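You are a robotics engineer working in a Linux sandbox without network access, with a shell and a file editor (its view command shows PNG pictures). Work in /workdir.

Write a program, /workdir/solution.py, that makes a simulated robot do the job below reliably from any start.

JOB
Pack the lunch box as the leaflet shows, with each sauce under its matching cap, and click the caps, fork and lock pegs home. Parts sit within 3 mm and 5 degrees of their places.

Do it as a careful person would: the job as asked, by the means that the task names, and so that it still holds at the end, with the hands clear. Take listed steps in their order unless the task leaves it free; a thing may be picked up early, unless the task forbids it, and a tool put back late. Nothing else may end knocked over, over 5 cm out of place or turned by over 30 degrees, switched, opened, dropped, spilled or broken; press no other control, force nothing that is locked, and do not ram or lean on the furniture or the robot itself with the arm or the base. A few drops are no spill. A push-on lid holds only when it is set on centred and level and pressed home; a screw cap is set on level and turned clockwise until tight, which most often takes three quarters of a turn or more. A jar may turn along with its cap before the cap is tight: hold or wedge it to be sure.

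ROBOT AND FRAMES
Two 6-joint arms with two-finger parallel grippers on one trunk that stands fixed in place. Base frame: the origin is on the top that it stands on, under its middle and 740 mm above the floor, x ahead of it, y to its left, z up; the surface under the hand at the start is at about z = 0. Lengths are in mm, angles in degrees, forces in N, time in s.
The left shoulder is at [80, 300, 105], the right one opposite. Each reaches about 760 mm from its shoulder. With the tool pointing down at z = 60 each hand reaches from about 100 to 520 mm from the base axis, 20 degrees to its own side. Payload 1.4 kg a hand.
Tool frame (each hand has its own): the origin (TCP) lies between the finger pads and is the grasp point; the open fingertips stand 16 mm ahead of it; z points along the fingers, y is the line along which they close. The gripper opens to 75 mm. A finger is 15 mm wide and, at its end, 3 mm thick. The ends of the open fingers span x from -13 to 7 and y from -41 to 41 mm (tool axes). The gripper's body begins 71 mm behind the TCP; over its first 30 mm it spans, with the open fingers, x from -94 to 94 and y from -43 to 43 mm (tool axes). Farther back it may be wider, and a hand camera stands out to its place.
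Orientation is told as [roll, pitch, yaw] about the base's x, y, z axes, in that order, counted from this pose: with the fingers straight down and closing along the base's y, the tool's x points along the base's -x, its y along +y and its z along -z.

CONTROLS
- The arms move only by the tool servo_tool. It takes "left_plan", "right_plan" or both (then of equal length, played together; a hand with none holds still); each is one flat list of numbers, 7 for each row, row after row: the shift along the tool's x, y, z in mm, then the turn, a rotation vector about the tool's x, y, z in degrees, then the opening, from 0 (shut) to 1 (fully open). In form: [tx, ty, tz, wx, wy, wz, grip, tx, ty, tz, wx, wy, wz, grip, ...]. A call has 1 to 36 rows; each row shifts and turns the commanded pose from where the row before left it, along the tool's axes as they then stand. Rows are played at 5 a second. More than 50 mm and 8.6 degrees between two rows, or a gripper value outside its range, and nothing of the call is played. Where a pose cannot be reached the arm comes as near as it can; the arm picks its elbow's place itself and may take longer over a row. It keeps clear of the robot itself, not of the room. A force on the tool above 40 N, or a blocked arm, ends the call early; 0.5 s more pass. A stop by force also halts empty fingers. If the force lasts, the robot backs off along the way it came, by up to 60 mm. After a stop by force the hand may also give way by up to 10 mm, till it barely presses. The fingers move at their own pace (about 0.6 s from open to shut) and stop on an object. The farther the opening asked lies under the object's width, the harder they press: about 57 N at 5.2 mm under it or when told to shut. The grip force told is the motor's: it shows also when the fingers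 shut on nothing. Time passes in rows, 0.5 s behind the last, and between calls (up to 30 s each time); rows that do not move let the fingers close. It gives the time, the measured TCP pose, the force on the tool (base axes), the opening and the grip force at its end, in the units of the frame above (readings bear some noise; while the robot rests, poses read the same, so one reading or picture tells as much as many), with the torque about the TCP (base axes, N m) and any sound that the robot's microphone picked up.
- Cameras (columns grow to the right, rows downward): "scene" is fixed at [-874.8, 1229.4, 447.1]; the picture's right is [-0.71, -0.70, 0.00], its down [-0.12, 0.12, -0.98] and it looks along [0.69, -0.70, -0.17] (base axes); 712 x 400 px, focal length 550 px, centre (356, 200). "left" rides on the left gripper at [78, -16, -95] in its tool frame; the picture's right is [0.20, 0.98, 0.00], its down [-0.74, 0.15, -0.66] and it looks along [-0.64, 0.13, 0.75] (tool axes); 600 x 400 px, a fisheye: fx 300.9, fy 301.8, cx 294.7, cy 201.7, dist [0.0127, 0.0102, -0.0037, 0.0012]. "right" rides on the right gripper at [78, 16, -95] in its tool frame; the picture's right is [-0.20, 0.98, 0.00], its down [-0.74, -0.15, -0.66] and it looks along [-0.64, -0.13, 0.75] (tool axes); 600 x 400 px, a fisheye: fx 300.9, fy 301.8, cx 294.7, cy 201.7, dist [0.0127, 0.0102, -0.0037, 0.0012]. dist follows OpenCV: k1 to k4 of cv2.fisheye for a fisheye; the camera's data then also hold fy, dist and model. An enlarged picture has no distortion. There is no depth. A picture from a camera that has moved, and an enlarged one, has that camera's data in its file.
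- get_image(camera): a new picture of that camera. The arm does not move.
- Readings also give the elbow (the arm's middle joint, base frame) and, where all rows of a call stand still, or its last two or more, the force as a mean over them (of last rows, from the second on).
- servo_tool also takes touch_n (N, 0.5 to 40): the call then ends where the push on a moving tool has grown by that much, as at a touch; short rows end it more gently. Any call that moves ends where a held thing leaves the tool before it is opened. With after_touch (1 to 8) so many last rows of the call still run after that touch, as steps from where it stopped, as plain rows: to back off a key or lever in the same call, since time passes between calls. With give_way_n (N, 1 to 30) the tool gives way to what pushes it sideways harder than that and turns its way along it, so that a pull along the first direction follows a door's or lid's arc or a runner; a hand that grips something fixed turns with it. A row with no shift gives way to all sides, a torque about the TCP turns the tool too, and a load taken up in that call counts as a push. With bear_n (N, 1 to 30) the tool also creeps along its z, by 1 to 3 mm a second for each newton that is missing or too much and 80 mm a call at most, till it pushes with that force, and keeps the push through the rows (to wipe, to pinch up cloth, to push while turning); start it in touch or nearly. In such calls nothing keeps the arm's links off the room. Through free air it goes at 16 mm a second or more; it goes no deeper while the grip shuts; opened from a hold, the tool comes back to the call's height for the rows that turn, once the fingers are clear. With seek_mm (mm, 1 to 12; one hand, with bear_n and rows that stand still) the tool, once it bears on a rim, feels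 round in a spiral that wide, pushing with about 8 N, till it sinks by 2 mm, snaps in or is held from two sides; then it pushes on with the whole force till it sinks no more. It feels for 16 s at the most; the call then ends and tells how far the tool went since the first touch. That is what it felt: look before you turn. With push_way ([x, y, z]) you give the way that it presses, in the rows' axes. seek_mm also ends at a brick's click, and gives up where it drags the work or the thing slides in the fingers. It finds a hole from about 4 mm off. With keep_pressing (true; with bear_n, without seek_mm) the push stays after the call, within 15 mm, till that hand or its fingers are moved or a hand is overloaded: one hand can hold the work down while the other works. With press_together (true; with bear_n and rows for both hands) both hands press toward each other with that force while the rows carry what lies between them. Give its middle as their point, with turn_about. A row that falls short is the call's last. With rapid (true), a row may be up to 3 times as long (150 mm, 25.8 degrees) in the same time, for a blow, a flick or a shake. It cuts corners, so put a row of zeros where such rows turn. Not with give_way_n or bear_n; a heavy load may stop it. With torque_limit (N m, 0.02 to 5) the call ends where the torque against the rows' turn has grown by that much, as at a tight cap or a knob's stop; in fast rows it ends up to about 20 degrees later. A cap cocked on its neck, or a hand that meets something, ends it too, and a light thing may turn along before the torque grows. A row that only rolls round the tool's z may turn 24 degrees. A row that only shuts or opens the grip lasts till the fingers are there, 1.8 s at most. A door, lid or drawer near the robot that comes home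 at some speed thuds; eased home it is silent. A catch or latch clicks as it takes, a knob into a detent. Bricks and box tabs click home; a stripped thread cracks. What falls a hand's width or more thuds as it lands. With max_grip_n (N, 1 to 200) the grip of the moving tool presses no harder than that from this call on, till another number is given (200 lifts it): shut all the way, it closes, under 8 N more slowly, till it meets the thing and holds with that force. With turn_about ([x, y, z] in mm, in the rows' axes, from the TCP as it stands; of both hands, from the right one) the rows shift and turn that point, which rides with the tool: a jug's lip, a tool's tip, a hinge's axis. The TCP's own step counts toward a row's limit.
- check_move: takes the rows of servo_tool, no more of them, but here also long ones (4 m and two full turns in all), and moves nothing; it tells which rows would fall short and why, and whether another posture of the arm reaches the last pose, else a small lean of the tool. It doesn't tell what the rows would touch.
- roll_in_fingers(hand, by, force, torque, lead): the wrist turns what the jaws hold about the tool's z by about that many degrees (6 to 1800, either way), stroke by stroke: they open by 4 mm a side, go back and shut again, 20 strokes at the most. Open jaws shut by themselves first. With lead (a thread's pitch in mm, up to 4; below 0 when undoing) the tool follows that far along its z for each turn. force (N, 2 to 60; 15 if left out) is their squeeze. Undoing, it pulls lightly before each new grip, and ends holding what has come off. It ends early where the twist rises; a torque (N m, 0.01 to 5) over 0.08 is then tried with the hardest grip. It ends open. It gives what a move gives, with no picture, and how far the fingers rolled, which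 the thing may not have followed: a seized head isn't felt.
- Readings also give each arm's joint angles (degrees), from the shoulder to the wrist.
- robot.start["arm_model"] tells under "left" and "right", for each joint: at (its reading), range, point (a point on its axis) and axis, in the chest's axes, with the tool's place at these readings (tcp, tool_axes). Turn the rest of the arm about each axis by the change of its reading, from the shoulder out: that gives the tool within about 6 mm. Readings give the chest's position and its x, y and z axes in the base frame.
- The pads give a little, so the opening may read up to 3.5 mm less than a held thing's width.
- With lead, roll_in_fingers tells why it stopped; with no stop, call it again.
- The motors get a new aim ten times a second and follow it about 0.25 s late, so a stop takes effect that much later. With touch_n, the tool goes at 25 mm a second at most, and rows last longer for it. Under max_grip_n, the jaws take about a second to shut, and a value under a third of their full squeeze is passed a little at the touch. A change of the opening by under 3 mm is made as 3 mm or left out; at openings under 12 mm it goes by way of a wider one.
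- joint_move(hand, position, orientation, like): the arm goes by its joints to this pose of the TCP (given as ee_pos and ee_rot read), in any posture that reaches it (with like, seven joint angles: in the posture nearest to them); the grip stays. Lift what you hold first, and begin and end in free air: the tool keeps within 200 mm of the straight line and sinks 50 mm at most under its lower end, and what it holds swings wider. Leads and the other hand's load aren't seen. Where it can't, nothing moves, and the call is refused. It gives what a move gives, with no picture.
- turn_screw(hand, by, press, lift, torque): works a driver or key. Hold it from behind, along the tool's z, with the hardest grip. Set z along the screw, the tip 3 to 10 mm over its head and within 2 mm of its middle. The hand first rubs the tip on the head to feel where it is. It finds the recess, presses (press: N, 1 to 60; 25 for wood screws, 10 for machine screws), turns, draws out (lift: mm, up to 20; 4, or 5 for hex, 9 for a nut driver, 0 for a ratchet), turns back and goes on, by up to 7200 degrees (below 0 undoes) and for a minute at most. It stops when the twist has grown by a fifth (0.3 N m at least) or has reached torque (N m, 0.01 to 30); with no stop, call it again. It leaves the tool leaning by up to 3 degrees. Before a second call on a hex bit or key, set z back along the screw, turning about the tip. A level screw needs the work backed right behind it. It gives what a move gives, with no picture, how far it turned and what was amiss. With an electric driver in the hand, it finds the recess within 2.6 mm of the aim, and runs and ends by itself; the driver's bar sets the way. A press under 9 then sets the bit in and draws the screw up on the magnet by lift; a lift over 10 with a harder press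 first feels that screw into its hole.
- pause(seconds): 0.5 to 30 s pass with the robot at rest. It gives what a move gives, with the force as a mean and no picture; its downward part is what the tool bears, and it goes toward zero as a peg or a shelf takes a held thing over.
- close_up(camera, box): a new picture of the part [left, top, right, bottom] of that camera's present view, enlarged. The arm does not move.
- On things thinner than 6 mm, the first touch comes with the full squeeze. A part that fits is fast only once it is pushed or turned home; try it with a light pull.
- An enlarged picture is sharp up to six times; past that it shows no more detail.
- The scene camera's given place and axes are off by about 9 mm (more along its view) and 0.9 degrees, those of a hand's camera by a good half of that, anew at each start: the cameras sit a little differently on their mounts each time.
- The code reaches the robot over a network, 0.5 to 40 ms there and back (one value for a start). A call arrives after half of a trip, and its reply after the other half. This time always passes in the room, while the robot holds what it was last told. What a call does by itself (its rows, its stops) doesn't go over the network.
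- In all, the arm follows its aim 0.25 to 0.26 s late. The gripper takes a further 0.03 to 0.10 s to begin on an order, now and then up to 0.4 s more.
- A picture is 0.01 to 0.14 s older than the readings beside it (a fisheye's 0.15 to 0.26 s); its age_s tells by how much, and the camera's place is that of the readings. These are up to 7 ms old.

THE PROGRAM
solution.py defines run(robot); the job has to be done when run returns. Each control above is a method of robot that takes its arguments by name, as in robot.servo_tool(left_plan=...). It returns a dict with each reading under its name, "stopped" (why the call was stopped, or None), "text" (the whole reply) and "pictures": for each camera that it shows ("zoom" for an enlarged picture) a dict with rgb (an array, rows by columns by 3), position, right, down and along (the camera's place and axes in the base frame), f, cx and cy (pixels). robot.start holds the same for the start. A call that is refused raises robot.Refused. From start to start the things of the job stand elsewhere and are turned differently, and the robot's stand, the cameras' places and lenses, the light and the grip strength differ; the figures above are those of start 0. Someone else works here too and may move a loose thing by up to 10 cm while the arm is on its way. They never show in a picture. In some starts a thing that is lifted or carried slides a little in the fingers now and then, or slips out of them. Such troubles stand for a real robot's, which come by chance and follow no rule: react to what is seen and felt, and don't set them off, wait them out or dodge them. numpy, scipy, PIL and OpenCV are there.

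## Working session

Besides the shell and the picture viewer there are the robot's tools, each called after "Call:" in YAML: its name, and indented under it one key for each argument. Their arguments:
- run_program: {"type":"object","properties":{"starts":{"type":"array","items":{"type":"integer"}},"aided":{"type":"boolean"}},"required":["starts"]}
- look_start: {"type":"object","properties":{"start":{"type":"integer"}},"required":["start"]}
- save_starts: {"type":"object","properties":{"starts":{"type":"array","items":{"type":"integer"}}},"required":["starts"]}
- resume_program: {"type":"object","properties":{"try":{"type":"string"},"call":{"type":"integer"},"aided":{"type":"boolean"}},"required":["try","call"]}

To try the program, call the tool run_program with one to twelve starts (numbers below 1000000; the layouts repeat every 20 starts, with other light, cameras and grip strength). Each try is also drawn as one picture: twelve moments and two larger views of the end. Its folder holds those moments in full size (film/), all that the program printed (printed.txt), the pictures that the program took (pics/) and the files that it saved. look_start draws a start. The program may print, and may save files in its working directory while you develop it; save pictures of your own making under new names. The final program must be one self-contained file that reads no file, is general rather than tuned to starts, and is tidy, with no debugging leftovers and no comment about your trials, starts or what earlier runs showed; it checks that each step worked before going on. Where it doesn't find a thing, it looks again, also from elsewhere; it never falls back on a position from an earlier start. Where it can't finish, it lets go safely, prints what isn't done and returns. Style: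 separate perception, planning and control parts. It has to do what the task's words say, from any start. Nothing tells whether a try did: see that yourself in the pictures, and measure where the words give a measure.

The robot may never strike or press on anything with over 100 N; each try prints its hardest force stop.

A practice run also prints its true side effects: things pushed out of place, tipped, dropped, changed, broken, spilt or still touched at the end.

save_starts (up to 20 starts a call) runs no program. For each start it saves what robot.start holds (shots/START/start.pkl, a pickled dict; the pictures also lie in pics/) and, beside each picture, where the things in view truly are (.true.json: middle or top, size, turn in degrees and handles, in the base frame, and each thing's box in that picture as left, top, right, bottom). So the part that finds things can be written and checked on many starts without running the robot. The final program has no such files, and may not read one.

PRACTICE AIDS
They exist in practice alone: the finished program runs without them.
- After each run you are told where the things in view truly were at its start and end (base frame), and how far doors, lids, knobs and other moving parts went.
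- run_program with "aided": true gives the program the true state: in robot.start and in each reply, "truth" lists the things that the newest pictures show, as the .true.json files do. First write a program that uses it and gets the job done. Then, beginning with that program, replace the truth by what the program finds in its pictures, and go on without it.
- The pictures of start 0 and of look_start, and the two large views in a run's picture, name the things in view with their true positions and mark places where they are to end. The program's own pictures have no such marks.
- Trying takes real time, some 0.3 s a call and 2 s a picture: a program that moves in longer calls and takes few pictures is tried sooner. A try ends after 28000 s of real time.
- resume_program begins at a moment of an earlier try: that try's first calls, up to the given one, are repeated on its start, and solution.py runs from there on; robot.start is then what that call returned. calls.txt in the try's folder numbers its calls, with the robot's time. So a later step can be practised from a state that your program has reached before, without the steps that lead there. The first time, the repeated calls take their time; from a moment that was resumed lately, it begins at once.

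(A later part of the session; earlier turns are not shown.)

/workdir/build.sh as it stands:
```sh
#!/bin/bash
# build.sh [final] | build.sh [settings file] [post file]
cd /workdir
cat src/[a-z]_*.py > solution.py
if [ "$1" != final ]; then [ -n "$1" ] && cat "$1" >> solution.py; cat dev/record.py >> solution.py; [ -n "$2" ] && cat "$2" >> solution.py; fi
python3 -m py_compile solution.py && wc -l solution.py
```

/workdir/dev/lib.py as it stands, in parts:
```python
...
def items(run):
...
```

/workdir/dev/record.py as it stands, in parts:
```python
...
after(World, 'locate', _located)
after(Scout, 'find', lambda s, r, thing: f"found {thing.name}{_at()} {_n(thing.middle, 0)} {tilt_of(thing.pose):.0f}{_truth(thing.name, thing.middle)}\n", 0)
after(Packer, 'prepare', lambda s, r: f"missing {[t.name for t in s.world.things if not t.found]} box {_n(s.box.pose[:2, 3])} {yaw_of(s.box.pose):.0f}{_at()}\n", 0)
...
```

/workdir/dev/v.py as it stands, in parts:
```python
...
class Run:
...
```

Call:
run_program:
  starts: [52,40,38,60,59,63]
  aided: true

```text
start 52: the program ran to its end; ended at 221 s after 66 calls; force stops 0; side effects: none; picture: runs/055_start52/film.png
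truly, at the start (base frame, mm): lunch box middle [323.0, -85.0, 33.0], turned -91.0 degrees; ice pack middle [416.0, 285.0, 12.0], turned -90.0 degrees; rolled lettuce wrap middle [346.0, 284.0, 20.0], turned -90.0 degrees; long divider middle [286.0, 272.0, 30.0], turned -90.0 degrees; short divider middle [287.0, 137.0, 30.0], turned -90.0 degrees; ketchup pot middle [231.0, 267.0, 26.0], turned -90.0 degrees; mustard pot middle [232.0, 197.0, 26.0], turned -90.0 degrees; mayo pot middle [231.0, 337.0, 27.0], turned -90.0 degrees; lunch box lid middle [326.0, -331.0, 20.0], turned -77.0 degrees; red pot cap middle [300.0, -486.0, 10.0], turned -77.0 degrees; yellow pot cap middle [432.0, -456.0, 10.0], turned -77.0 degrees; white pot cap middle [366.0, -471.0, 10.0], turned -77.0 degrees; lunch fork middle [203.0, -350.0, 17.0], turned -77.0 degrees; lock peg middle [417.0, 138.0, 19.0], turned -90.0 degrees; lock peg middle [352.0, 138.0, 19.0], turned -90.0 degrees; first lunch tray middle [325.0, 232.0, 9.0], turned -90.0 degrees
truly, at the end (base frame, mm): lunch box middle [323.0, -85.0, 33.0], turned -91.0 degrees; ice pack middle [416.0, 285.0, 12.0], turned -90.0 degrees; rolled lettuce wrap middle [346.0, 284.0, 20.0], turned -90.0 degrees; long divider middle [286.0, 272.0, 30.0], turned -90.0 degrees; short divider middle [287.0, 137.0, 30.0], turned -90.0 degrees; ketchup pot middle [231.0, 267.0, 26.0], turned -90.0 degrees; mustard pot middle [232.0, 197.0, 26.0], turned -90.0 degrees; mayo pot middle [231.0, 337.0, 27.0], turned -90.0 degrees; mini shaker middle [230.0, 127.0, 29.0], turned -90.0 degrees; lunch box lid middle [326.0, -331.0, 20.0], turned -77.0 degrees; red pot cap middle [300.0, -486.0, 10.0], turned -77.0 degrees; yellow pot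 cap middle [432.0, -456.0, 10.0], turned -77.0 degrees; white pot cap middle [366.0, -471.0, 10.0], turned -77.0 degrees; lunch fork middle [203.0, -350.0, 17.0], turned -77.0 degrees; lock peg middle [417.0, 138.0, 19.0], turned -90.0 degrees; lock peg middle [352.0, 138.0, 19.0], turned -90.0 degrees

  File "solution.py", line 2316, in prepare
    self.survey(sorted(parts, key=lambda part: -part.shape.radius))
    ~~~~~~~~~~~^^^^^^^^^^^^^^^^^^^^^^^^^^^^^^^^^^^^^^^^^^^^^^^^^^^^
  File "solution.py", line 1979, in survey
    self.find(part, widest_gap(self.world, tray))
    ~~~~~~~~~^^^^^^^^^^^^^^^^^^^^^^^^^^^^^^^^^^^^
  File "solution.py", line 2470, in g
    say(text(self, r, *a, **k), level)
        ~~~~^^^^^^^^^^^^^^^^^^
TypeError: <lambda>() takes 3 positional arguments but 4 were given

start 40: the program ran to its end; ended at 190 s after 55 calls; force stops 0; side effects: none; picture: runs/055_start40/film.png
truly, at the start (base frame, mm): lunch box middle [342.0, 25.0, 33.0], turned 97.0 degrees; ice pack middle [410.0, 371.0, 12.0], turned -88.0 degrees; rolled lettuce wrap middle [340.0, 368.0, 20.0], turned -88.0 degrees; long divider middle [281.0, 354.0, 30.0], turned -88.0 degrees; short divider middle [285.0, 219.0, 30.0], turned -88.0 degrees; ketchup pot middle [226.0, 347.0, 26.0], turned -88.0 degrees; mustard pot middle [228.0, 277.0, 26.0], turned -88.0 degrees; mayo pot middle [223.0, 417.0, 26.0], turned -88.0 degrees; mini shaker middle [229.0, 207.0, 29.0], turned -88.0 degrees; lunch box lid middle [359.0, -229.0, 20.0], turned -92.0 degrees; red pot cap middle [294.0, -372.0, 10.0], turned -92.0 degrees; yellow pot cap middle [430.0, -376.0, 10.0], turned -92.0 degrees; white pot cap middle [362.0, -374.0, 10.0], turned -92.0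 degrees; lunch fork middle [236.0, -216.0, 17.0], turned -92.0 degrees; lock peg middle [415.0, 224.0, 19.0], turned -88.0 degrees; lock peg middle [350.0, 221.0, 19.0], turned -88.0 degrees
truly, at the end (base frame, mm): lunch box middle [342.0, 25.0, 33.0], turned 97.0 degrees; ice pack middle [410.0, 371.0, 12.0], turned -88.0 degrees; rolled lettuce wrap middle [340.0, 368.0, 20.0], turned -88.0 degrees; long divider middle [281.0, 354.0, 30.0], turned -88.0 degrees; short divider middle [285.0, 219.0, 30.0], turned -88.0 degrees; ketchup pot middle [226.0, 347.0, 26.0], turned -88.0 degrees; mustard pot middle [228.0, 277.0, 26.0], turned -88.0 degrees; mayo pot middle [223.0, 417.0, 26.0], turned -88.0 degrees; mini shaker middle [229.0, 207.0, 29.0], turned -88.0 degrees; lunch box lid middle [359.0, -229.0, 20.0], turned -92.0 degrees; red pot cap middle [294.0, -372.0, 10.0], turned -92.0 degrees; yellow pot cap middle [430.0, -376.0, 10.0], turned -92.0 degrees; white pot cap middle [362.0, -374.0, 10.0], turned -92.0 degrees; lunch fork middle [236.0, -216.0, 17.0], turned -92.0 degrees; lock peg middle [415.0, 224.0, 19.0], turned -88.0 degrees; lock peg middle [350.0, 221.0, 19.0], turned -88.0 degrees

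  File "solution.py", line 2316, in prepare
    self.survey(sorted(parts, key=lambda part: -part.shape.radius))
    ~~~~~~~~~~~^^^^^^^^^^^^^^^^^^^^^^^^^^^^^^^^^^^^^^^^^^^^^^^^^^^^
  File "solution.py", line 1979, in survey
    self.find(part, widest_gap(self.world, tray))
    ~~~~~~~~~^^^^^^^^^^^^^^^^^^^^^^^^^^^^^^^^^^^^
  File "solution.py", line 2470, in g
    say(text(self, r, *a, **k), level)
        ~~~~^^^^^^^^^^^^^^^^^^
TypeError: <lambda>() takes 3 positional arguments but 4 were given

start 38: the program ran to its end; ended at 134 s after 46 calls; force stops 0; side effects: none; picture: runs/055_start38/film.png
truly, at the start (base frame, mm): lunch box middle [325.0, 97.0, 33.0], turned 9.0 degrees; ice pack middle [417.0, 437.0, 12.0], turned -90.0 degrees; rolled lettuce wrap middle [347.0, 437.0, 20.0], turned -90.0 degrees; long divider middle [287.0, 425.0, 31.0], turned -90.0 degrees; short divider middle [287.0, 290.0, 30.0], turned -90.0 degrees; ketchup pot middle [232.0, 420.0, 26.0], turned -90.0 degrees; mustard pot middle [232.0, 350.0, 26.0], turned -90.0 degrees; mayo pot middle [232.0, 490.0, 27.0], turned -90.0 degrees; mini shaker middle [230.0, 280.0, 29.0], turned -90.0 degrees; lunch box lid middle [333.0, -169.0, 20.0], turned -74.0 degrees; red pot cap middle [315.0, -326.0, 10.0], turned -74.0 degrees; yellow pot cap middle [446.0, -288.0, 10.0], turned -74.0 degrees; white pot cap middle [380.0, -307.0, 10.0], turned -74.0 degrees; lunch fork middle [212.0, -195.0, 17.0], turned -74.0 degrees; lock peg middle [417.0, 290.0, 19.0], turned -90.0 degrees; lock peg middle [352.0, 290.0, 19.0], turned -90.0 degrees
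truly, at the end (base frame, mm): lunch box middle [325.0, 97.0, 33.0], turned 9.0 degrees; ice pack middle [417.0, 437.0, 12.0], turned -90.0 degrees; rolled lettuce wrap middle [347.0, 437.0, 20.0], turned -90.0 degrees; long divider middle [287.0, 425.0, 31.0], turned -90.0 degrees; short divider middle [287.0, 290.0, 30.0], turned -90.0 degrees; ketchup pot middle [232.0, 420.0, 26.0], turned -90.0 degrees; mustard pot middle [232.0, 350.0, 26.0], turned -90.0 degrees; mayo pot middle [232.0, 490.0, 27.0], turned -90.0 degrees; mini shaker middle [230.0, 280.0, 29.0], turned -90.0 degrees; lunch box lid middle [333.0, -169.0, 20.0], turned -74.0 degrees; red pot cap middle [315.0, -326.0, 10.0], turned -74.0 degrees; yellow pot cap middle [446.0, -288.0, 10.0], turned -74.0 degrees; white pot cap middle [380.0, -307.0, 10.0], turned -74.0 degrees; lunch fork middle [212.0, -195.0, 17.0], turned -74.0 degrees; lock peg middle [417.0, 290.0, 19.0], turned -90.0 degrees; lock peg middle [352.0, 290.0, 19.0], turned -90.0 degrees
missing [] box [332.5 95.3] 9@45
errors [7 7 7 7 7 7 7 8 8 9 7 8 8 7 7] pictures 14
Stopped: test over. Not done: the whole job.

start 60: the program ran to its end; ended at 148 s after 47 calls; force stops 0; side effects: none; picture: runs/055_start60/film.png
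truly, at the start (base frame, mm): lunch box middle [342.0, 25.0, 33.0], turned 97.0 degrees; ice pack middle [410.0, 371.0, 12.0], turned -88.0 degrees; rolled lettuce wrap middle [340.0, 368.0, 20.0], turned -88.0 degrees; long divider middle [281.0, 354.0, 30.0], turned -88.0 degrees; short divider middle [285.0, 219.0, 30.0], turned -88.0 degrees; ketchup pot middle [226.0, 347.0, 26.0], turned -88.0 degrees; mustard pot middle [228.0, 277.0, 26.0], turned -88.0 degrees; mayo pot middle [223.0, 417.0, 26.0], turned -88.0 degrees; mini shaker middle [229.0, 207.0, 29.0], turned -88.0 degrees; lunch box lid middle [359.0, -229.0, 20.0], turned -92.0 degrees; red pot cap middle [294.0, -372.0, 10.0], turned -92.0 degrees; yellow pot cap middle [430.0, -376.0, 10.0], turned -92.0 degrees; white pot cap middle [362.0, -374.0, 10.0], turned -92.0 degrees; lunch fork middle [236.0, -216.0, 17.0], turned -92.0 degrees; lock peg middle [415.0, 224.0, 19.0], turned -88.0 degrees; lock peg middle [350.0, 221.0, 19.0], turned -88.0 degrees
truly, at the end (base frame, mm): lunch box middle [342.0, 25.0, 33.0], turned 97.0 degrees; ice pack middle [410.0, 371.0, 12.0], turned -88.0 degrees; rolled lettuce wrap middle [340.0, 368.0, 20.0], turned -88.0 degrees; long divider middle [281.0, 354.0, 30.0], turned -88.0 degrees; short divider middle [285.0, 219.0, 30.0], turned -88.0 degrees; ketchup pot middle [226.0, 347.0, 26.0], turned -88.0 degrees; mustard pot middle [228.0, 277.0, 26.0], turned -88.0 degrees; mayo pot middle [223.0, 417.0, 26.0], turned -88.0 degrees; mini shaker middle [229.0, 207.0, 29.0], turned -88.0 degrees; lunch box lid middle [359.0, -229.0, 20.0], turned -92.0 degrees; red pot cap middle [294.0, -372.0, 10.0], turned -92.0 degrees; yellow pot cap middle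 [430.0, -376.0, 10.0], turned -92.0 degrees; white pot cap middle [362.0, -374.0, 10.0], turned -92.0 degrees; lunch fork middle [236.0, -216.0, 17.0], turned -92.0 degrees; lock peg middle [415.0, 224.0, 19.0], turned -88.0 degrees; lock peg middle [350.0, 221.0, 19.0], turned -88.0 degrees
missing [] box [337.0 27.2] 96@46
errors [5 5 6 4 6 5 5 5 6 5 6 5 6 7 8] pictures 13
Stopped: test over. Not done: the whole job.

start 59: the program ran to its end; ended at 189 s after 56 calls; force stops 0; side effects: none; picture: runs/055_start59/film.png
truly, at the start (base frame, mm): lunch box middle [282.0, -96.0, 33.0], turned -90.0 degrees; ice pack middle [362.0, 277.0, 12.0], turned -86.0 degrees; rolled lettuce wrap middle [292.0, 273.0, 20.0], turned -86.0 degrees; long divider middle [233.0, 257.0, 30.0], turned -86.0 degrees; short divider middle [241.0, 123.0, 30.0], turned -86.0 degrees; ketchup pot middle [178.0, 249.0, 26.0], turned -86.0 degrees; mustard pot middle [183.0, 179.0, 26.0], turned -86.0 degrees; mayo pot middle [174.0, 318.0, 26.0], turned -86.0 degrees; lunch box lid middle [317.0, -327.0, 20.0], turned -94.0 degrees; red pot cap middle [246.0, -467.0, 10.0], turned -94.0 degrees; yellow pot cap middle [381.0, -477.0, 10.0], turned -94.0 degrees; white pot cap middle [313.0, -472.0, 10.0], turned -94.0 degrees; lunch fork middle [194.0, -309.0, 17.0], turned -94.0 degrees; lock peg middle [371.0, 131.0, 19.0], turned -86.0 degrees; lock peg middle [306.0, 127.0, 19.0], turned -86.0 degrees; second lunch tray middle [294.0, -363.0, 7.0], turned -94.0 degrees
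truly, at the end (base frame, mm): lunch box middle [282.0, -96.0, 33.0], turned -90.0 degrees; ice pack middle [362.0, 277.0, 12.0], turned -86.0 degrees; rolled lettuce wrap middle [292.0, 273.0, 20.0], turned -86.0 degrees; long divider middle [233.0, 257.0, 30.0], turned -86.0 degrees; short divider middle [241.0, 123.0, 30.0], turned -86.0 degrees; ketchup pot middle [178.0, 249.0, 26.0], turned -86.0 degrees; mustard pot middle [183.0, 179.0, 26.0], turned -86.0 degrees; mayo pot middle [174.0, 318.0, 26.0], turned -86.0 degrees; mini shaker middle [185.0, 109.0, 29.0], turned -86.0 degrees; lunch box lid middle [317.0, -327.0, 20.0], turned -94.0 degrees; red pot cap middle [246.0, -467.0, 10.0], turned -94.0 degrees; yellow pot cap middle [381.0, -477.0, 10.0], turned -94.0 degrees; white pot cap middle [313.0, -472.0, 10.0], turned -94.0 degrees; lunch fork middle [194.0, -309.0, 17.0], turned -94.0 degrees; lock peg middle [371.0, 131.0, 19.0], turned -86.0 degrees; lock peg middle [306.0, 127.0, 19.0], turned -86.0 degrees

  File "solution.py", line 2316, in prepare
    self.survey(sorted(parts, key=lambda part: -part.shape.radius))
    ~~~~~~~~~~~^^^^^^^^^^^^^^^^^^^^^^^^^^^^^^^^^^^^^^^^^^^^^^^^^^^^
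  File "solution.py", line 1979, in survey
    self.find(part, widest_gap(self.world, tray))
    ~~~~~~~~~^^^^^^^^^^^^^^^^^^^^^^^^^^^^^^^^^^^^
  File "solution.py", line 2470, in g
    say(text(self, r, *a, **k), level)
        ~~~~^^^^^^^^^^^^^^^^^^
TypeError: <lambda>() takes 3 positional arguments but 4 were given

start 63: the program ran to its end; ended at 148 s after 47 calls; force stops 0; side effects: none; picture: runs/055_start63/film.png
truly, at the start (base frame, mm): lunch box middle [302.0, -72.0, 33.0], turned -100.0 degrees; ice pack middle [372.0, 279.0, 12.0], turned -89.0 degrees; rolled lettuce wrap middle [302.0, 278.0, 20.0], turned -89.0 degrees; long divider middle [242.0, 264.0, 30.0], turned -89.0 degrees; short divider middle [245.0, 129.0, 30.0], turned -89.0 degrees; ketchup pot middle [187.0, 258.0, 26.0], turned -89.0 degrees; mustard pot middle [189.0, 188.0, 26.0], turned -89.0 degrees; mayo pot middle [185.0, 328.0, 26.0], turned -89.0 degrees; mini shaker middle [188.0, 118.0, 29.0], turned -89.0 degrees; lunch box lid middle [290.0, -325.0, 20.0], turned -81.0 degrees; red pot cap middle [252.0, -477.0, 10.0], turned -81.0 degrees; yellow pot cap middle [387.0, -456.0, 10.0], turned -81.0 degrees; white pot cap middle [320.0, -467.0, 10.0], turned -81.0 degrees; lunch fork middle [167.0, -335.0, 17.0], turned -81.0 degrees; lock peg middle [375.0, 132.0, 19.0], turned -89.0 degrees; lock peg middle [310.0, 131.0, 19.0], turned -89.0 degrees
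truly, at the end (base frame, mm): lunch box middle [302.0, -72.0, 33.0], turned -100.0 degrees; ice pack middle [372.0, 279.0, 12.0], turned -89.0 degrees; rolled lettuce wrap middle [302.0, 278.0, 20.0], turned -89.0 degrees; long divider middle [242.0, 264.0, 30.0], turned -89.0 degrees; short divider middle [245.0, 129.0, 30.0], turned -89.0 degrees; ketchup pot middle [187.0, 258.0, 26.0], turned -89.0 degrees; mustard pot middle [189.0, 188.0, 26.0], turned -89.0 degrees; mayo pot middle [185.0, 328.0, 26.0], turned -89.0 degrees; mini shaker middle [188.0, 118.0, 29.0], turned -89.0 degrees; lunch box lid middle [290.0, -325.0, 20.0], turned -81.0 degrees; red pot cap middle [252.0, -477.0, 10.0], turned -81.0 degrees; yellow pot cap middle [387.0, -456.0, 10.0], turned -81.0 degrees; white pot cap middle [320.0, -467.0, 10.0], turned -81.0 degrees; lunch fork middle [167.0, -335.0, 17.0], turned -81.0 degrees; lock peg middle [375.0, 132.0, 19.0], turned -89.0 degrees; lock peg middle [310.0, 131.0, 19.0], turned -89.0 degrees
missing [] box [315.0 -77.7] -100@46
errors [16 17 16 14 16 15 17 10 11 10 14 12 10 16 17] pictures 13
Stopped: test over. Not done: the whole job.
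```

```bash
cd /workdir; sed -i "s/after(Scout, 'find', lambda s, r, thing:/after(Scout, 'find', lambda s, r, thing, *a:/" dev/record.py; python3 - <<'E'
import sys;sys.path.insert(0,'dev')
from v import *
for s in (52,40,59):
    R=Run(f'055_start{s}');print(s)
    for i in R.files:
        best={}
        for n,k in R.S.get(i,[]):
            if n!='lunch box': best.setdefault(n,[]).append((k['support'],k['found']))
        if best: print(' ',i,' '.join(f"{n.split()[0][:5]}:"+('/'.join(f"{a:.2f}*"[2:] if a<1 else '99*' for a,f in v if f) or f"{max(v)[0]:.2f}"[2:]) for n,v in best.items()))
E
```

```text
52
  43 tray:00 lid:99 fork:81 red:00 white:00
  45 tray:98* lid:98* fork:95* red:97* white:92*
  47 tray:95* lid:00* fork:71* red:00* yello:92 white:99*
  49 tray:99* lid:93* fork:88* red:99* yello:99* white:99*
  52 tray:68 long:86 ice:79 wrap:95 short:64 ketch:81 musta:76 mayo:63 shake:84 lock:00
  54 tray:82 long:83* ice:98* wrap:89* short:79 ketch:25* musta:85* mayo:29 shake:94* lock:99*/00*
  56 tray:95* long:91* ice:94* wrap:93* short:80 ketch:00* musta:82* mayo:32 shake:86* lock:99*/93*
  58 tray:85* long:88* ice:96* wrap:96* short:67 ketch:87* musta:78* mayo:75 shake:80* lock:99*/00*
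  60 tray:94* long:90* ice:96* wrap:94* short:69 ketch:91* musta:85* mayo:00* shake:80* lock:99*/00*
  62 tray:95* long:95* ice:98* wrap:92* short:62 ketch:00* musta:00* mayo:00* shake:00* lock:99*/99*
  64 tray:96* long:98* ice:94* wrap:84* short:54 ketch:97* musta:00* mayo:73* shake:00* lock:00*/00*
  66 short:87
40
  33 tray:92 lid:95 fork:86 red:96 yello:00 white:00
  35 tray:96* lid:00* fork:00* red:88* yello:96* white:99*
  37 tray:99* lid:98* fork:70* red:00* yello:99* white:00*
  40 tray:79 long:70 ice:97 wrap:73 short:70 ketch:97 musta:84 mayo:80 shake:88 lock:00
  42 tray:83* long:80 ice:97* wrap:89* short:61 ketch:62* musta:77* mayo:86* shake:78* lock:99*
  44 tray:95* long:88* ice:92* wrap:86* short:62 ketch:00* musta:81* mayo:00* shake:67* lock:99*/94*
  46 tray:91* long:88* ice:87* wrap:83* short:62 ketch:88* musta:81* mayo:70* shake:00* lock:92*/99*
  48 tray:91* long:88* ice:94* wrap:86* short:54 ketch:81* musta:69* mayo:79* shake:88* lock:99*/88*
  50 tray:95* long:79* ice:88* wrap:82* short:36 ketch:85* musta:00* mayo:84* shake:00* lock:99*/99*
  52 tray:87* long:85* ice:90* wrap:75* short:77 ketch:71* musta:77* mayo:42* shake:83* lock:00*/99*
  55 short:77
59
  33 tray:92 lid:98 fork:93 red:96 yello:00 white:00
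  35 tray:89* lid:99* fork:00* red:97* yello:99* white:99*
  37 tray:89* lid:98* fork:69* red:00* yello:93* white:99*
  40 tray:78 long:82 ice:94 wrap:92 short:66 musta:25 mayo:88 shake:46 lock:00
  42 tray:86* long:92* ice:95* wrap:79* short:59 musta:84 mayo:00* shake:82 lock:99*/88*
  44 tray:95* long:95* ice:93* wrap:97* short:74 ketch:16 musta:98* mayo:00* shake:86* lock:93*/94*
  47 tray:97* long:92* ice:89* wrap:78* short:31 ketch:88 musta:73* mayo:79* shake:00* lock:93*/00*
  49 tray:93* long:89* ice:90* wrap:96* short:48 ketch:94* musta:99* mayo:89* shake:77* lock:93*/99*
  52 tray:94* long:97* ice:95* wrap:83* short:36 ketch:71* musta:86* mayo:00* shake:82* lock:92*/00*
  54 tray:76* long:95* ice:94* wrap:91* short:41 ketch:00* musta:00* mayo:84* shake:00* lock:99*/99*
  56 short:81
```

```bash
cd /workdir; echo VERBOSE=0 > dev/r.py; ./build.sh dev/r.py; rm -rf src_v8; cp -r src src_v8
```

```text
2535 solution.py
```

Call:
run_program:
  starts: [52,64,65,66,67,68,69,70,71,79,80,81]
  aided: true

```text
start 52: the program ran to its end; ended at 1248 s after 708 calls; force stops 0; side effects: none; picture: runs/056_start52/film.png
truly, at the start (base frame, mm): lunch box middle [323.0, -85.0, 33.0], turned -91.0 degrees; ice pack middle [416.0, 285.0, 12.0], turned -90.0 degrees; rolled lettuce wrap middle [346.0, 284.0, 20.0], turned -90.0 degrees; long divider middle [286.0, 272.0, 30.0], turned -90.0 degrees; short divider middle [287.0, 137.0, 30.0], turned -90.0 degrees; ketchup pot middle [231.0, 267.0, 26.0], turned -90.0 degrees; mustard pot middle [232.0, 197.0, 26.0], turned -90.0 degrees; mayo pot middle [231.0, 337.0, 27.0], turned -90.0 degrees; lunch box lid middle [326.0, -331.0, 20.0], turned -77.0 degrees; red pot cap middle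 [300.0, -486.0, 10.0], turned -77.0 degrees; yellow pot cap middle [432.0, -456.0, 10.0], turned -77.0 degrees; white pot cap middle [366.0, -471.0, 10.0], turned -77.0 degrees; lunch fork middle [203.0, -350.0, 17.0], turned -77.0 degrees; lock peg middle [417.0, 138.0, 19.0], turned -90.0 degrees; lock peg middle [352.0, 138.0, 19.0], turned -90.0 degrees; first lunch tray middle [325.0, 232.0, 9.0], turned -90.0 degrees
truly, at the end (base frame, mm): lunch box middle [213.0, -61.0, 33.0], turned 151.0 degrees; lunch box lid middle [214.0, -61.0, 76.0], turned 151.0 degrees; lunch fork middle [228.0, -21.0, 81.0], turned 151.0 degrees; lock peg middle [257.0, 16.0, 71.0], turned 106.0 degrees; lock peg middle [170.0, -138.0, 71.0], turned -29.0 degrees; second lunch tray middle [315.0, -373.0, 7.0], turned -77.0 degrees; first lunch tray middle [325.0, 232.0, 9.0], turned -90.0 degrees; green napkin middle [271.0, 507.0, 17.0], its own corners [[352.0, 569.0, 1.0], [296.0, 468.0, 1.0], [278.0, 361.0, 0.0], [160.0, 589.0, 1.0]], 40% lying open; lunch box leaflet middle [608.0, -58.0, 133.0], turned -89.0 degrees
found short divider@65 [284 137 29] 0 true [287 137 30] 0
found mayo pot@67 [228 334 26] 1 true [231 337 27] 0
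missing [] box [321.3 -86.6] -91@67
The lunch box is packed.

start 64: the program ran to its end; ended at 1178 s after 752 calls; force stops 0; side effects: none; picture: runs/056_start64/film.png
truly, at the start (base frame, mm): lunch box middle [254.0, 19.0, 33.0], turned 108.0 degrees; ice pack middle [427.0, 372.0, 12.0], turned -89.0 degrees; rolled lettuce wrap middle [357.0, 371.0, 20.0], turned -89.0 degrees; long divider middle [297.0, 358.0, 30.0], turned -89.0 degrees; short divider middle [298.0, 223.0, 30.0], turned -89.0 degrees; ketchup pot middle [242.0, 353.0, 26.0], turned -89.0 degrees; mustard pot middle [243.0, 283.0, 26.0], turned -89.0 degrees; mayo pot middle [241.0, 423.0, 26.0], turned -89.0 degrees; mini shaker middle [241.0, 213.0, 29.0], turned -89.0 degrees; lunch box lid middle [345.0, -245.0, 20.0], turned -78.0 degrees; red pot cap middle [316.0, -400.0, 10.0], turned -78.0 degrees; yellow pot cap middle [449.0, -371.0, 10.0], turned -78.0 degrees; white pot cap middle [383.0, -385.0, 10.0], turned -78.0 degrees; lunch fork middle [222.0, -263.0, 17.0], turned -78.0 degrees; lock peg middle [428.0, 225.0, 19.0], turned -89.0 degrees; lock peg middle [363.0, 224.0, 19.0], turned -89.0 degrees
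truly, at the end (base frame, mm): lunch box middle [215.0, -15.0, 33.0], turned 134.0 degrees; lunch box lid middle [216.0, -15.0, 76.0], turned 134.0 degrees; lunch fork middle [240.0, 20.0, 81.0], turned 134.0 degrees; lock peg middle [152.0, -77.0, 71.0], turned 105.0 degrees; lock peg middle [278.0, 46.0, 71.0], turned 59.0 degrees; second lunch tray middle [333.0, -286.0, 7.0], turned -78.0 degrees; first lunch tray middle [335.0, 319.0, 10.0], turned -89.0 degrees; green napkin middle [271.0, 607.0, 17.0], its own corners [[352.0, 669.0, 1.0], [296.0, 568.0, 1.0], [278.0, 461.0, 0.0], [160.0, 689.0, 1.0]], 40% lying open; lunch box leaflet middle [622.0, 113.0, 133.0], turned -90.0 degrees
missing [] box [249.5 13.4] 108@44
@143 Trying again: stopped in row 1 (left hand): the held thing left the tool; the commanded pose is now the measured one
@167 Trying again: stopped in row 1 (left hand): the held thing left the tool; the commanded pose is now the measured one
@188 Trying again: stopped in row 1 (left hand): the held thing left the tool; the commanded pose is now the measured one
The lunch box is packed.

start 65: the program ran to its end; ended at 1174 s after 713 calls; force stops 0; side effects: none; picture: runs/056_start65/film.png
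truly, at the start (base frame, mm): lunch box middle [318.0, 4.0, 33.0], turned -89.0 degrees; ice pack middle [419.0, 385.0, 12.0], turned -86.0 degrees; rolled lettuce wrap middle [349.0, 380.0, 20.0], turned -86.0 degrees; long divider middle [290.0, 364.0, 30.0], turned -86.0 degrees; short divider middle [299.0, 229.0, 30.0], turned -86.0 degrees; ketchup pot middle [236.0, 355.0, 26.0], turned -86.0 degrees; mustard pot middle [240.0, 286.0, 26.0], turned -86.0 degrees; mayo pot middle [231.0, 425.0, 26.0], turned -86.0 degrees; mini shaker middle [243.0, 216.0, 29.0], turned -86.0 degrees; lunch box lid middle [338.0, -246.0, 20.0], turned -83.0 degrees; red pot cap middle [294.0, -397.0, 10.0], turned -83.0 degrees; yellow pot cap middle [429.0, -381.0, 10.0], turned -83.0 degrees; white pot cap middle [361.0, -389.0, 10.0], turned -83.0 degrees; lunch fork middle [214.0, -251.0, 17.0], turned -83.0 degrees; lock peg middle [429.0, 238.0, 19.0], turned -86.0 degrees; lock peg middle [364.0, 234.0, 19.0], turned -86.0 degrees
truly, at the end (base frame, mm): lunch box middle [204.0, -18.0, 33.0], turned 166.0 degrees; lunch box lid middle [204.0, -18.0, 76.0], turned 166.0 degrees; lunch fork middle [207.0, 25.0, 81.0], turned 166.0 degrees; lock peg middle [225.0, 67.0, 71.0], turned -86.0 degrees; lock peg middle [182.0, -104.0, 71.0], turned -115.0 degrees; second lunch tray middle [322.0, -286.0, 7.0], turned -83.0 degrees; first lunch tray middle [331.0, 327.0, 10.0], turned -86.0 degrees; green napkin middle [271.0, 607.0, 17.0], its own corners [[352.0, 669.0, 1.0], [296.0, 568.0, 1.0], [278.0, 461.0, 0.0], [160.0, 689.0, 1.0]], 40% lying open; lunch box leaflet middle [605.0, 91.0, 133.0], turned -90.0 degrees
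missing [] box [325.3 -1.3] -89@48
@185 Trying again: the long divider does not go in
@301 Trying again: the ketchup pot does not go in
The lunch box is packed.

start 66: the program ran to its end; ended at 1269 s after 771 calls; force stops 0; side effects: none; picture: runs/056_start66/film.png
truly, at the start (base frame, mm): lunch box middle [307.0, 95.0, 33.0], turned 177.0 degrees; ice pack middle [417.0, 437.0, 12.0], turned -90.0 degrees; rolled lettuce wrap middle [347.0, 437.0, 20.0], turned -90.0 degrees; long divider middle [287.0, 425.0, 31.0], turned -90.0 degrees; short divider middle [287.0, 290.0, 30.0], turned -90.0 degrees; ketchup pot middle [232.0, 420.0, 26.0], turned -90.0 degrees; mustard pot middle [232.0, 350.0, 26.0], turned -90.0 degrees; mayo pot middle [232.0, 490.0, 27.0], turned -90.0 degrees; mini shaker middle [230.0, 280.0, 29.0], turned -90.0 degrees; lunch box lid middle [364.0, -171.0, 20.0], turned -91.0 degrees; red pot cap middle [300.0, -315.0, 10.0], turned -91.0 degrees; yellow pot cap middle [436.0, -318.0, 10.0], turned -91.0 degrees; white pot cap middle [368.0, -316.0, 10.0], turned -91.0 degrees; lunch fork middle [240.0, -159.0, 17.0], turned -91.0 degrees; lock peg middle [417.0, 290.0, 19.0], turned -90.0 degrees; lock peg middle [352.0, 290.0, 19.0], turned -90.0 degrees
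truly, at the end (base frame, mm): lunch box middle [213.0, 80.0, 33.0], turned 135.0 degrees; lunch box lid middle [213.0, 81.0, 76.0], turned 135.0 degrees; lunch fork middle [237.0, 116.0, 81.0], turned 135.0 degrees; lock peg middle [276.0, 142.0, 71.0], turned -180.0 degrees; lock peg middle [151.0, 18.0, 71.0], turned -105.0 degrees; first lunch tray middle [325.0, 385.0, 10.0], turned -90.0 degrees; second lunch tray middle [343.0, -209.0, 7.0], turned -91.0 degrees; green napkin middle [271.0, 657.0, 17.0], its own corners [[352.0, 719.0, 1.0], [296.0, 618.0, 1.0], [279.0, 511.0, 0.0], [160.0, 739.0, 1.0]], 40% lying open; lunch box leaflet middle [619.0, 97.0, 133.0], turned -89.0 degrees
found mayo pot@59 [228 490 26] 0 true [232 490 27] 0
missing [] box [306.5 95.6] 177@59
@98 Trying again: the box is not where it was
The lunch box is packed.

start 67: the program ran to its end; ended at 1077 s after 631 calls; force stops 0; side effects: none; picture: runs/056_start67/film.png
truly, at the start (base frame, mm): lunch box middle [369.0, 86.0, 33.0], turned -170.0 degrees; ice pack middle [426.0, 421.0, 12.0], turned -90.0 degrees; rolled lettuce wrap middle [356.0, 421.0, 20.0], turned -90.0 degrees; long divider middle [296.0, 408.0, 30.0], turned -90.0 degrees; short divider middle [297.0, 273.0, 30.0], turned -90.0 degrees; ketchup pot middle [241.0, 403.0, 26.0], turned -90.0 degrees; mustard pot middle [241.0, 333.0, 26.0], turned -90.0 degrees; mayo pot middle [240.0, 473.0, 26.0], turned -90.0 degrees; mini shaker middle [240.0, 263.0, 29.0], turned -90.0 degrees; lunch box lid middle [314.0, -184.0, 20.0], turned -73.0 degrees; red pot cap middle [298.0, -341.0, 10.0], turned -73.0 degrees; yellow pot cap middle [428.0, -301.0, 10.0], turned -73.0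 degrees; white pot cap middle [363.0, -321.0, 10.0], turned -73.0 degrees; lunch fork middle [193.0, -212.0, 17.0], turned -73.0 degrees; lock peg middle [427.0, 274.0, 19.0], turned -90.0 degrees; lock peg middle [362.0, 274.0, 19.0], turned -90.0 degrees
truly, at the end (base frame, mm): lunch box middle [193.0, 42.0, 33.0], turned 180.0 degrees; lunch box lid middle [194.0, 41.0, 76.0], turned 180.0 degrees; lunch fork middle [186.0, 83.0, 81.0], turned 180.0 degrees; lock peg middle [193.0, 130.0, 71.0], turned -75.0 degrees; lock peg middle [193.0, -46.0, 71.0], turned 90.0 degrees; second lunch tray middle [306.0, -226.0, 7.0], turned -73.0 degrees; first lunch tray middle [334.0, 368.0, 9.0], turned -90.0 degrees; green napkin middle [271.0, 657.0, 17.0], its own corners [[352.0, 719.0, 1.0], [296.0, 618.0, 1.0], [278.0, 511.0, 0.0], [160.0, 739.0, 1.0]], 40% lying open; lunch box leaflet middle [607.0, 126.0, 133.0], turned -88.0 degrees
missing [] box [365.7 85.3] -170@48
The lunch box is packed.

start 68: the program ran to its end; ended at 1123 s after 700 calls; force stops 0; side effects: none; picture: runs/056_start68/film.png
truly, at the start (base frame, mm): lunch box middle [329.0, 18.0, 33.0], turned -82.0 degrees; ice pack middle [428.0, 371.0, 12.0], turned -89.0 degrees; rolled lettuce wrap middle [358.0, 370.0, 20.0], turned -89.0 degrees; long divider middle [298.0, 357.0, 30.0], turned -89.0 degrees; short divider middle [300.0, 223.0, 30.0], turned -89.0 degrees; ketchup pot middle [243.0, 352.0, 26.0], turned -89.0 degrees; mustard pot middle [244.0, 282.0, 26.0], turned -89.0 degrees; mayo pot middle [242.0, 422.0, 26.0], turned -89.0 degrees; mini shaker middle [243.0, 212.0, 29.0], turned -89.0 degrees; lunch box lid middle [367.0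, -229.0, 20.0], turned -94.0 degrees; red pot cap middle [297.0, -370.0, 10.0], turned -94.0 degrees; yellow pot cap middle [432.0, -379.0, 10.0], turned -94.0 degrees; white pot cap middle [364.0, -374.0, 10.0], turned -94.0 degrees; lunch fork middle [244.0, -212.0, 17.0], turned -94.0 degrees; lock peg middle [430.0, 224.0, 19.0], turned -89.0 degrees; lock peg middle [365.0, 223.0, 19.0], turned -89.0 degrees
truly, at the end (base frame, mm): lunch box middle [209.0, 2.0, 33.0], turned 166.0 degrees; lunch box lid middle [208.0, 2.0, 76.0], turned 166.0 degrees; lunch fork middle [211.0, 45.0, 81.0], turned 165.0 degrees; lock peg middle [187.0, -83.0, 71.0], turned -89.0 degrees; lock peg middle [231.0, 88.0, 71.0], turned -148.0 degrees; first lunch tray middle [337.0, 318.0, 9.0], turned -89.0 degrees; second lunch tray middle [345.0, -266.0, 7.0], turned -94.0 degrees; green napkin middle [271.0, 608.0, 17.0], its own corners [[352.0, 669.0, 1.0], [296.0, 568.0, 1.0], [278.0, 461.0, 0.0], [160.0, 689.0, 1.0]], 40% lying open; lunch box leaflet middle [610.0, 70.0, 133.0], turned -91.0 degrees
missing [] box [332.6 15.0] -82@44
The lunch box is packed.

start 69: the program ran to its end; ended at 1395 s after 829 calls; force stops 0; side effects: none; picture: runs/056_start69/film.png
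truly, at the start (base frame, mm): lunch box middle [360.0, 37.0, 33.0], turned -6.0 degrees; ice pack middle [427.0, 375.0, 12.0], turned -89.0 degrees; rolled lettuce wrap middle [358.0, 373.0, 20.0], turned -89.0 degrees; long divider middle [298.0, 360.0, 30.0], turned -89.0 degrees; short divider middle [301.0, 225.0, 30.0], turned -89.0 degrees; ketchup pot middle [243.0, 354.0, 26.0], turned -89.0 degrees; mustard pot middle [245.0, 284.0, 26.0], turned -89.0 degrees; mayo pot middle [241.0, 423.0, 26.0], turned -89.0 degrees; mini shaker middle [244.0, 213.0, 29.0], turned -89.0 degrees; lunch box lid middle [326.0, -223.0, 20.0], turned -73.0 degrees; red pot cap middle [310.0, -380.0, 10.0], turned -73.0 degrees; yellow pot cap middle [440.0, -340.0, 10.0], turned -73.0 degrees; white pot cap middle [375.0, -360.0, 10.0], turned -73.0 degrees; lunch fork middle [205.0, -251.0, 17.0], turned -73.0 degrees; lock peg middle [431.0, 228.0, 19.0], turned -89.0 degrees; lock peg middle [366.0, 227.0, 19.0], turned -89.0 degrees
truly, at the end (base frame, mm): lunch box middle [205.0, -5.0, 33.0], turned 134.0 degrees; lunch box lid middle [204.0, -5.0, 76.0], turned 134.0 degrees; lunch fork middle [229.0, 30.0, 81.0], turned 134.0 degrees; lock peg middle [268.0, 57.0, 71.0], turned -75.0 degrees; lock peg middle [142.0, -66.0, 71.0], turned -179.0 degrees; second lunch tray middle [318.0, -266.0, 7.0], turned -73.0 degrees; first lunch tray middle [337.0, 321.0, 9.0], turned -89.0 degrees; green napkin middle [271.0, 607.0, 17.0], its own corners [[352.0, 669.0, 1.0], [296.0, 568.0, 1.0], [278.0, 461.0, 0.0], [160.0, 689.0, 1.0]], 40% lying open; lunch box leaflet middle [610.0, 114.0, 133.0], turned -88.0 degrees
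missing [] box [365.0 40.9] -6@46
@97 Trying again: stopped in row 35 (left hand): the held thing left the tool; the commanded pose is now the measured one
found ice pack@106 [353 81 8] 1 true [348 77 8] 180
@118 Trying again: the ice pack is not in the fingers
found ice pack@128 [418 15 8] 0
@224 Trying again: the long divider is not in the fingers
found long divider@233 [303 363 31] 2 true [299 360 31] 2
The lunch box is packed.

start 70: the program ran to its end; ended at 1112 s after 679 calls; force stops 0; side effects: none; picture: runs/056_start70/film.png
truly, at the start (base frame, mm): lunch box middle [366.0, 31.0, 33.0], turned -1.0 degrees; ice pack middle [414.0, 382.0, 12.0], turned -88.0 degrees; rolled lettuce wrap middle [344.0, 379.0, 20.0], turned -88.0 degrees; long divider middle [285.0, 365.0, 30.0], turned -88.0 degrees; short divider middle [289.0, 231.0, 30.0], turned -88.0 degrees; ketchup pot middle [230.0, 359.0, 26.0], turned -88.0 degrees; mustard pot middle [232.0, 289.0, 26.0], turned -88.0 degrees; mayo pot middle [228.0, 429.0, 27.0], turned -88.0 degrees; mini shaker middle [232.0, 219.0, 29.0], turned -88.0 degrees; lunch box lid middle [368.0, -227.0, 20.0], turned -88.0 degrees; red pot cap middle [313.0, -374.0, 10.0], turned -88.0 degrees; yellow pot cap middle [449.0, -369.0, 10.0], turned -88.0 degrees; white pot cap middle [381.0, -372.0, 10.0], turned -88.0 degrees; lunch fork middle [244.0, -223.0, 17.0], turned -88.0 degrees; lock peg middle [419.0, 235.0, 19.0], turned -88.0 degrees; lock peg middle [354.0, 233.0, 19.0], turned -88.0 degrees
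truly, at the end (base frame, mm): lunch box middle [212.0, -3.0, 33.0], turned 44.0 degrees; lunch box lid middle [211.0, -3.0, 76.0], turned 44.0 degrees; lunch fork middle [246.0, -28.0, 81.0], turned 44.0 degrees; lock peg middle [150.0, 60.0, 71.0], turned 152.0 degrees; lock peg middle [273.0, -66.0, 71.0], turned -134.0 degrees; first lunch tray middle [324.0, 327.0, 10.0], turned -88.0 degrees; second lunch tray middle [350.0, -266.0, 7.0], turned -88.0 degrees; green napkin middle [271.0, 607.0, 17.0], its own corners [[352.0, 669.0, 1.0], [296.0, 568.0, 1.0], [278.0, 461.0, 0.0], [160.0, 689.0, 1.0]], 40% lying open
missing [] box [364.9 33.2] -0@42
The lunch box is packed.

start 71: the program ran to its end; ended at 1252 s after 728 calls; force stops 0; side effects: none; picture: runs/056_start71/film.png
truly, at the start (base frame, mm): lunch box middle [292.0, -22.0, 33.0], turned -92.0 degrees; ice pack middle [417.0, 337.0, 12.0], turned -90.0 degrees; rolled lettuce wrap middle [347.0, 337.0, 20.0], turned -90.0 degrees; long divider middle [287.0, 325.0, 31.0], turned -90.0 degrees; short divider middle [287.0, 190.0, 30.0], turned -90.0 degrees; ketchup pot middle [232.0, 320.0, 26.0], turned -90.0 degrees; mustard pot middle [232.0, 250.0, 26.0], turned -90.0 degrees; mayo pot middle [232.0, 390.0, 27.0], turned -90.0 degrees; mini shaker middle [230.0, 180.0, 29.0], turned -90.0 degrees; lunch box lid middle [344.0, -281.0, 20.0], turned -85.0 degrees; red pot cap middle [295.0, -431.0, 10.0], turned -85.0 degrees; yellow pot cap middle [430.0, -420.0, 10.0], turned -85.0 degrees; white pot cap middle [362.0, -425.0, 10.0], turned -85.0 degrees; lunch fork middle [220.0, -282.0, 17.0], turned -85.0 degrees; lock peg middle [417.0, 190.0,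 19.0], turned -90.0 degrees; lock peg middle [352.0, 190.0, 19.0], turned -90.0 degrees
truly, at the end (base frame, mm): lunch box middle [231.0, -60.0, 33.0], turned 165.0 degrees; lunch box lid middle [232.0, -60.0, 76.0], turned 165.0 degrees; lunch fork middle [235.0, -18.0, 81.0], turned 165.0 degrees; lock peg middle [255.0, 25.0, 71.0], turned -122.0 degrees; lock peg middle [208.0, -144.0, 71.0], turned -31.0 degrees; first lunch tray middle [325.0, 285.0, 10.0], turned -90.0 degrees; second lunch tray middle [327.0, -321.0, 7.0], turned -85.0 degrees; green napkin middle [271.0, 558.0, 17.0], its own corners [[352.0, 619.0, 1.0], [296.0, 518.0, 1.0], [279.0, 411.0, 0.0], [160.0, 639.0, 1.0]], 40% lying open; lunch box leaflet middle [589.0, 66.0, 133.0], turned -92.0 degrees
missing [] box [288.1 -26.7] -92@54
@57 Trying again: the lunch box is not where it was
The lunch box is packed.

start 79: the program ran to its end; ended at 1429 s after 765 calls; force stops 0; side effects: none; picture: runs/056_start79/film.png
truly, at the start (base frame, mm): lunch box middle [282.0, -96.0, 33.0], turned -90.0 degrees; ice pack middle [362.0, 277.0, 12.0], turned -86.0 degrees; rolled lettuce wrap middle [292.0, 273.0, 20.0], turned -86.0 degrees; long divider middle [233.0, 257.0, 30.0], turned -86.0 degrees; short divider middle [241.0, 123.0, 30.0], turned -86.0 degrees; ketchup pot middle [178.0, 249.0, 26.0], turned -86.0 degrees; mustard pot middle [183.0, 179.0, 26.0], turned -86.0 degrees; mayo pot middle [174.0, 318.0, 26.0], turned -86.0 degrees; mini shaker middle [185.0, 109.0, 29.0], turned -86.0 degrees; lunch box lid middle [317.0, -327.0, 20.0], turned -94.0 degrees; red pot cap middle [246.0, -467.0, 10.0], turned -94.0 degrees; yellow pot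 cap middle [381.0, -477.0, 10.0], turned -94.0 degrees; white pot cap middle [313.0, -472.0, 10.0], turned -94.0 degrees; lunch fork middle [194.0, -309.0, 17.0], turned -94.0 degrees; lock peg middle [371.0, 131.0, 19.0], turned -86.0 degrees; lock peg middle [306.0, 127.0, 19.0], turned -86.0 degrees
truly, at the end (base frame, mm): lunch box middle [210.0, -63.0, 33.0], turned -164.0 degrees; lunch box lid middle [210.0, -63.0, 76.0], turned -164.0 degrees; lunch fork middle [191.0, -25.0, 81.0], turned -164.0 degrees; lock peg middle [234.0, -148.0, 71.0], turned -1.0 degrees; lock peg middle [186.0, 22.0, 71.0], turned -116.0 degrees; second lunch tray middle [294.0, -363.0, 7.0], turned -94.0 degrees; first lunch tray middle [273.0, 220.0, 9.0], turned -86.0 degrees; green napkin middle [221.0, 507.0, 17.0], its own corners [[302.0, 569.0, 1.0], [246.0, 468.0, 1.0], [229.0, 361.0, 0.0], [110.0, 589.0, 1.0]], 40% lying open
found short divider@63 [239 122 29] 0 true [241 123 30] 0
missing [] box [280.3 -96.5] -90@63
@272 Trying again: stopped in row 8 (left hand): the held thing left the tool; the commanded pose is now the measured one
found ketchup pot@281 [183 249 25] 1 true [185 249 26] 0
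found fork@578 [306 -368 9] 4 true [309 -366 10] 0
found fork@616 [130 -41 78] 3 true [131 -40 78] 3
found lock peg@683 [359 -54 15] 1 true [360 -53 15] 0
The lunch box is packed.

start 80: the program ran to its end; ended at 1142 s after 713 calls; force stops 0; side effects: none; picture: runs/056_start80/film.png
truly, at the start (base frame, mm): lunch box middle [342.0, 25.0, 33.0], turned 97.0 degrees; ice pack middle [410.0, 371.0, 12.0], turned -88.0 degrees; rolled lettuce wrap middle [340.0, 368.0, 20.0], turned -88.0 degrees; long divider middle [281.0, 354.0, 30.0], turned -88.0 degrees; short divider middle [285.0, 219.0, 30.0], turned -88.0 degrees; ketchup pot middle [226.0, 347.0, 26.0], turned -88.0 degrees; mustard pot middle [228.0, 277.0, 26.0], turned -88.0 degrees; mayo pot middle [223.0, 417.0, 26.0], turned -88.0 degrees; mini shaker middle [229.0, 207.0, 29.0], turned -88.0 degrees; lunch box lid middle [359.0, -229.0, 20.0], turned -92.0 degrees; red pot cap middle [294.0, -372.0, 10.0], turned -92.0 degrees; yellow pot cap middle [430.0, -376.0, 10.0], turned -92.0 degrees; white pot cap middle [362.0, -374.0, 10.0], turned -92.0 degrees; lunch fork middle [236.0, -216.0, 17.0], turned -92.0 degrees; lock peg middle [415.0, 224.0, 19.0], turned -88.0 degrees; lock peg middle [350.0, 221.0, 19.0], turned -88.0 degrees
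truly, at the end (base frame, mm): lunch box middle [221.0, 3.0, 33.0], turned 165.0 degrees; lunch box lid middle [221.0, 3.0, 76.0], turned 165.0 degrees; lunch fork middle [224.0, 45.0, 81.0], turned 165.0 degrees; lock peg middle [198.0, -81.0, 71.0], turned 152.0 degrees; lock peg middle [244.0, 88.0, 71.0], turned 151.0 degrees; first lunch tray middle [320.0, 315.0, 9.0], turned -88.0 degrees; second lunch tray middle [338.0, -266.0, 7.0], turned -92.0 degrees; green napkin middle [271.0, 607.0, 17.0], its own corners [[352.0, 669.0, 1.0], [296.0, 568.0, 1.0], [278.0, 461.0, 1.0], [160.0, 689.0, 1.0]], 40% lying open; lunch box leaflet middle [605.0, 53.0, 133.0], turned -89.0 degrees
missing [] box [334.3 23.1] 97@42
@487 Trying again: the white cap does not go in
The lunch box is packed.

start 81: the program ran to its end; ended at 1119 s after 699 calls; force stops 0; side effects: none; picture: runs/056_start81/film.png
truly, at the start (base frame, mm): lunch box middle [381.0, 51.0, 33.0], turned -82.0 degrees; ice pack middle [417.0, 387.0, 12.0], turned -90.0 degrees; rolled lettuce wrap middle [347.0, 387.0, 20.0], turned -90.0 degrees; long divider middle [287.0, 375.0, 31.0], turned -90.0 degrees; short divider middle [287.0, 240.0, 30.0], turned -90.0 degrees; ketchup pot middle [232.0, 370.0, 26.0], turned -90.0 degrees; mustard pot middle [232.0, 300.0, 26.0], turned -90.0 degrees; mayo pot middle [232.0, 440.0, 27.0], turned -90.0 degrees; mini shaker middle [230.0, 230.0, 29.0], turned -90.0 degrees; lunch box lid middle [354.0, -250.0, 20.0], turned -96.0 degrees; red pot cap middle [278.0, -388.0, 10.0], turned -96.0 degrees; yellow pot cap middle [413.0, -402.0, 10.0], turned -96.0 degrees; white pot cap middle [345.0, -395.0, 10.0], turned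 -96.0 degrees; lunch fork middle [231.0, -228.0, 17.0], turned -96.0 degrees; lock peg middle [417.0, 240.0, 19.0], turned -90.0 degrees; lock peg middle [352.0, 240.0, 19.0], turned -90.0 degrees
truly, at the end (base frame, mm): lunch box middle [243.0, 0.0, 33.0], turned 179.0 degrees; lunch box lid middle [243.0, 0.0, 76.0], turned 179.0 degrees; lunch fork middle [236.0, 42.0, 81.0], turned 179.0 degrees; lock peg middle [245.0, 88.0, 71.0], turned -166.0 degrees; lock peg middle [243.0, -88.0, 72.0], turned -135.0 degrees; first lunch tray middle [325.0, 335.0, 10.0], turned -90.0 degrees; second lunch tray middle [330.0, -286.0, 7.0], turned -96.0 degrees; green napkin middle [271.0, 607.0, 17.0], its own corners [[352.0, 669.0, 1.0], [296.0, 568.0, 1.0], [279.0, 461.0, 0.0], [160.0, 689.0, 1.0]], 40% lying open; lunch box leaflet middle [605.0, 45.0, 133.0], turned -90.0 degrees
missing [] box [290.5 45.8] -85@44
The lunch box is packed.
```

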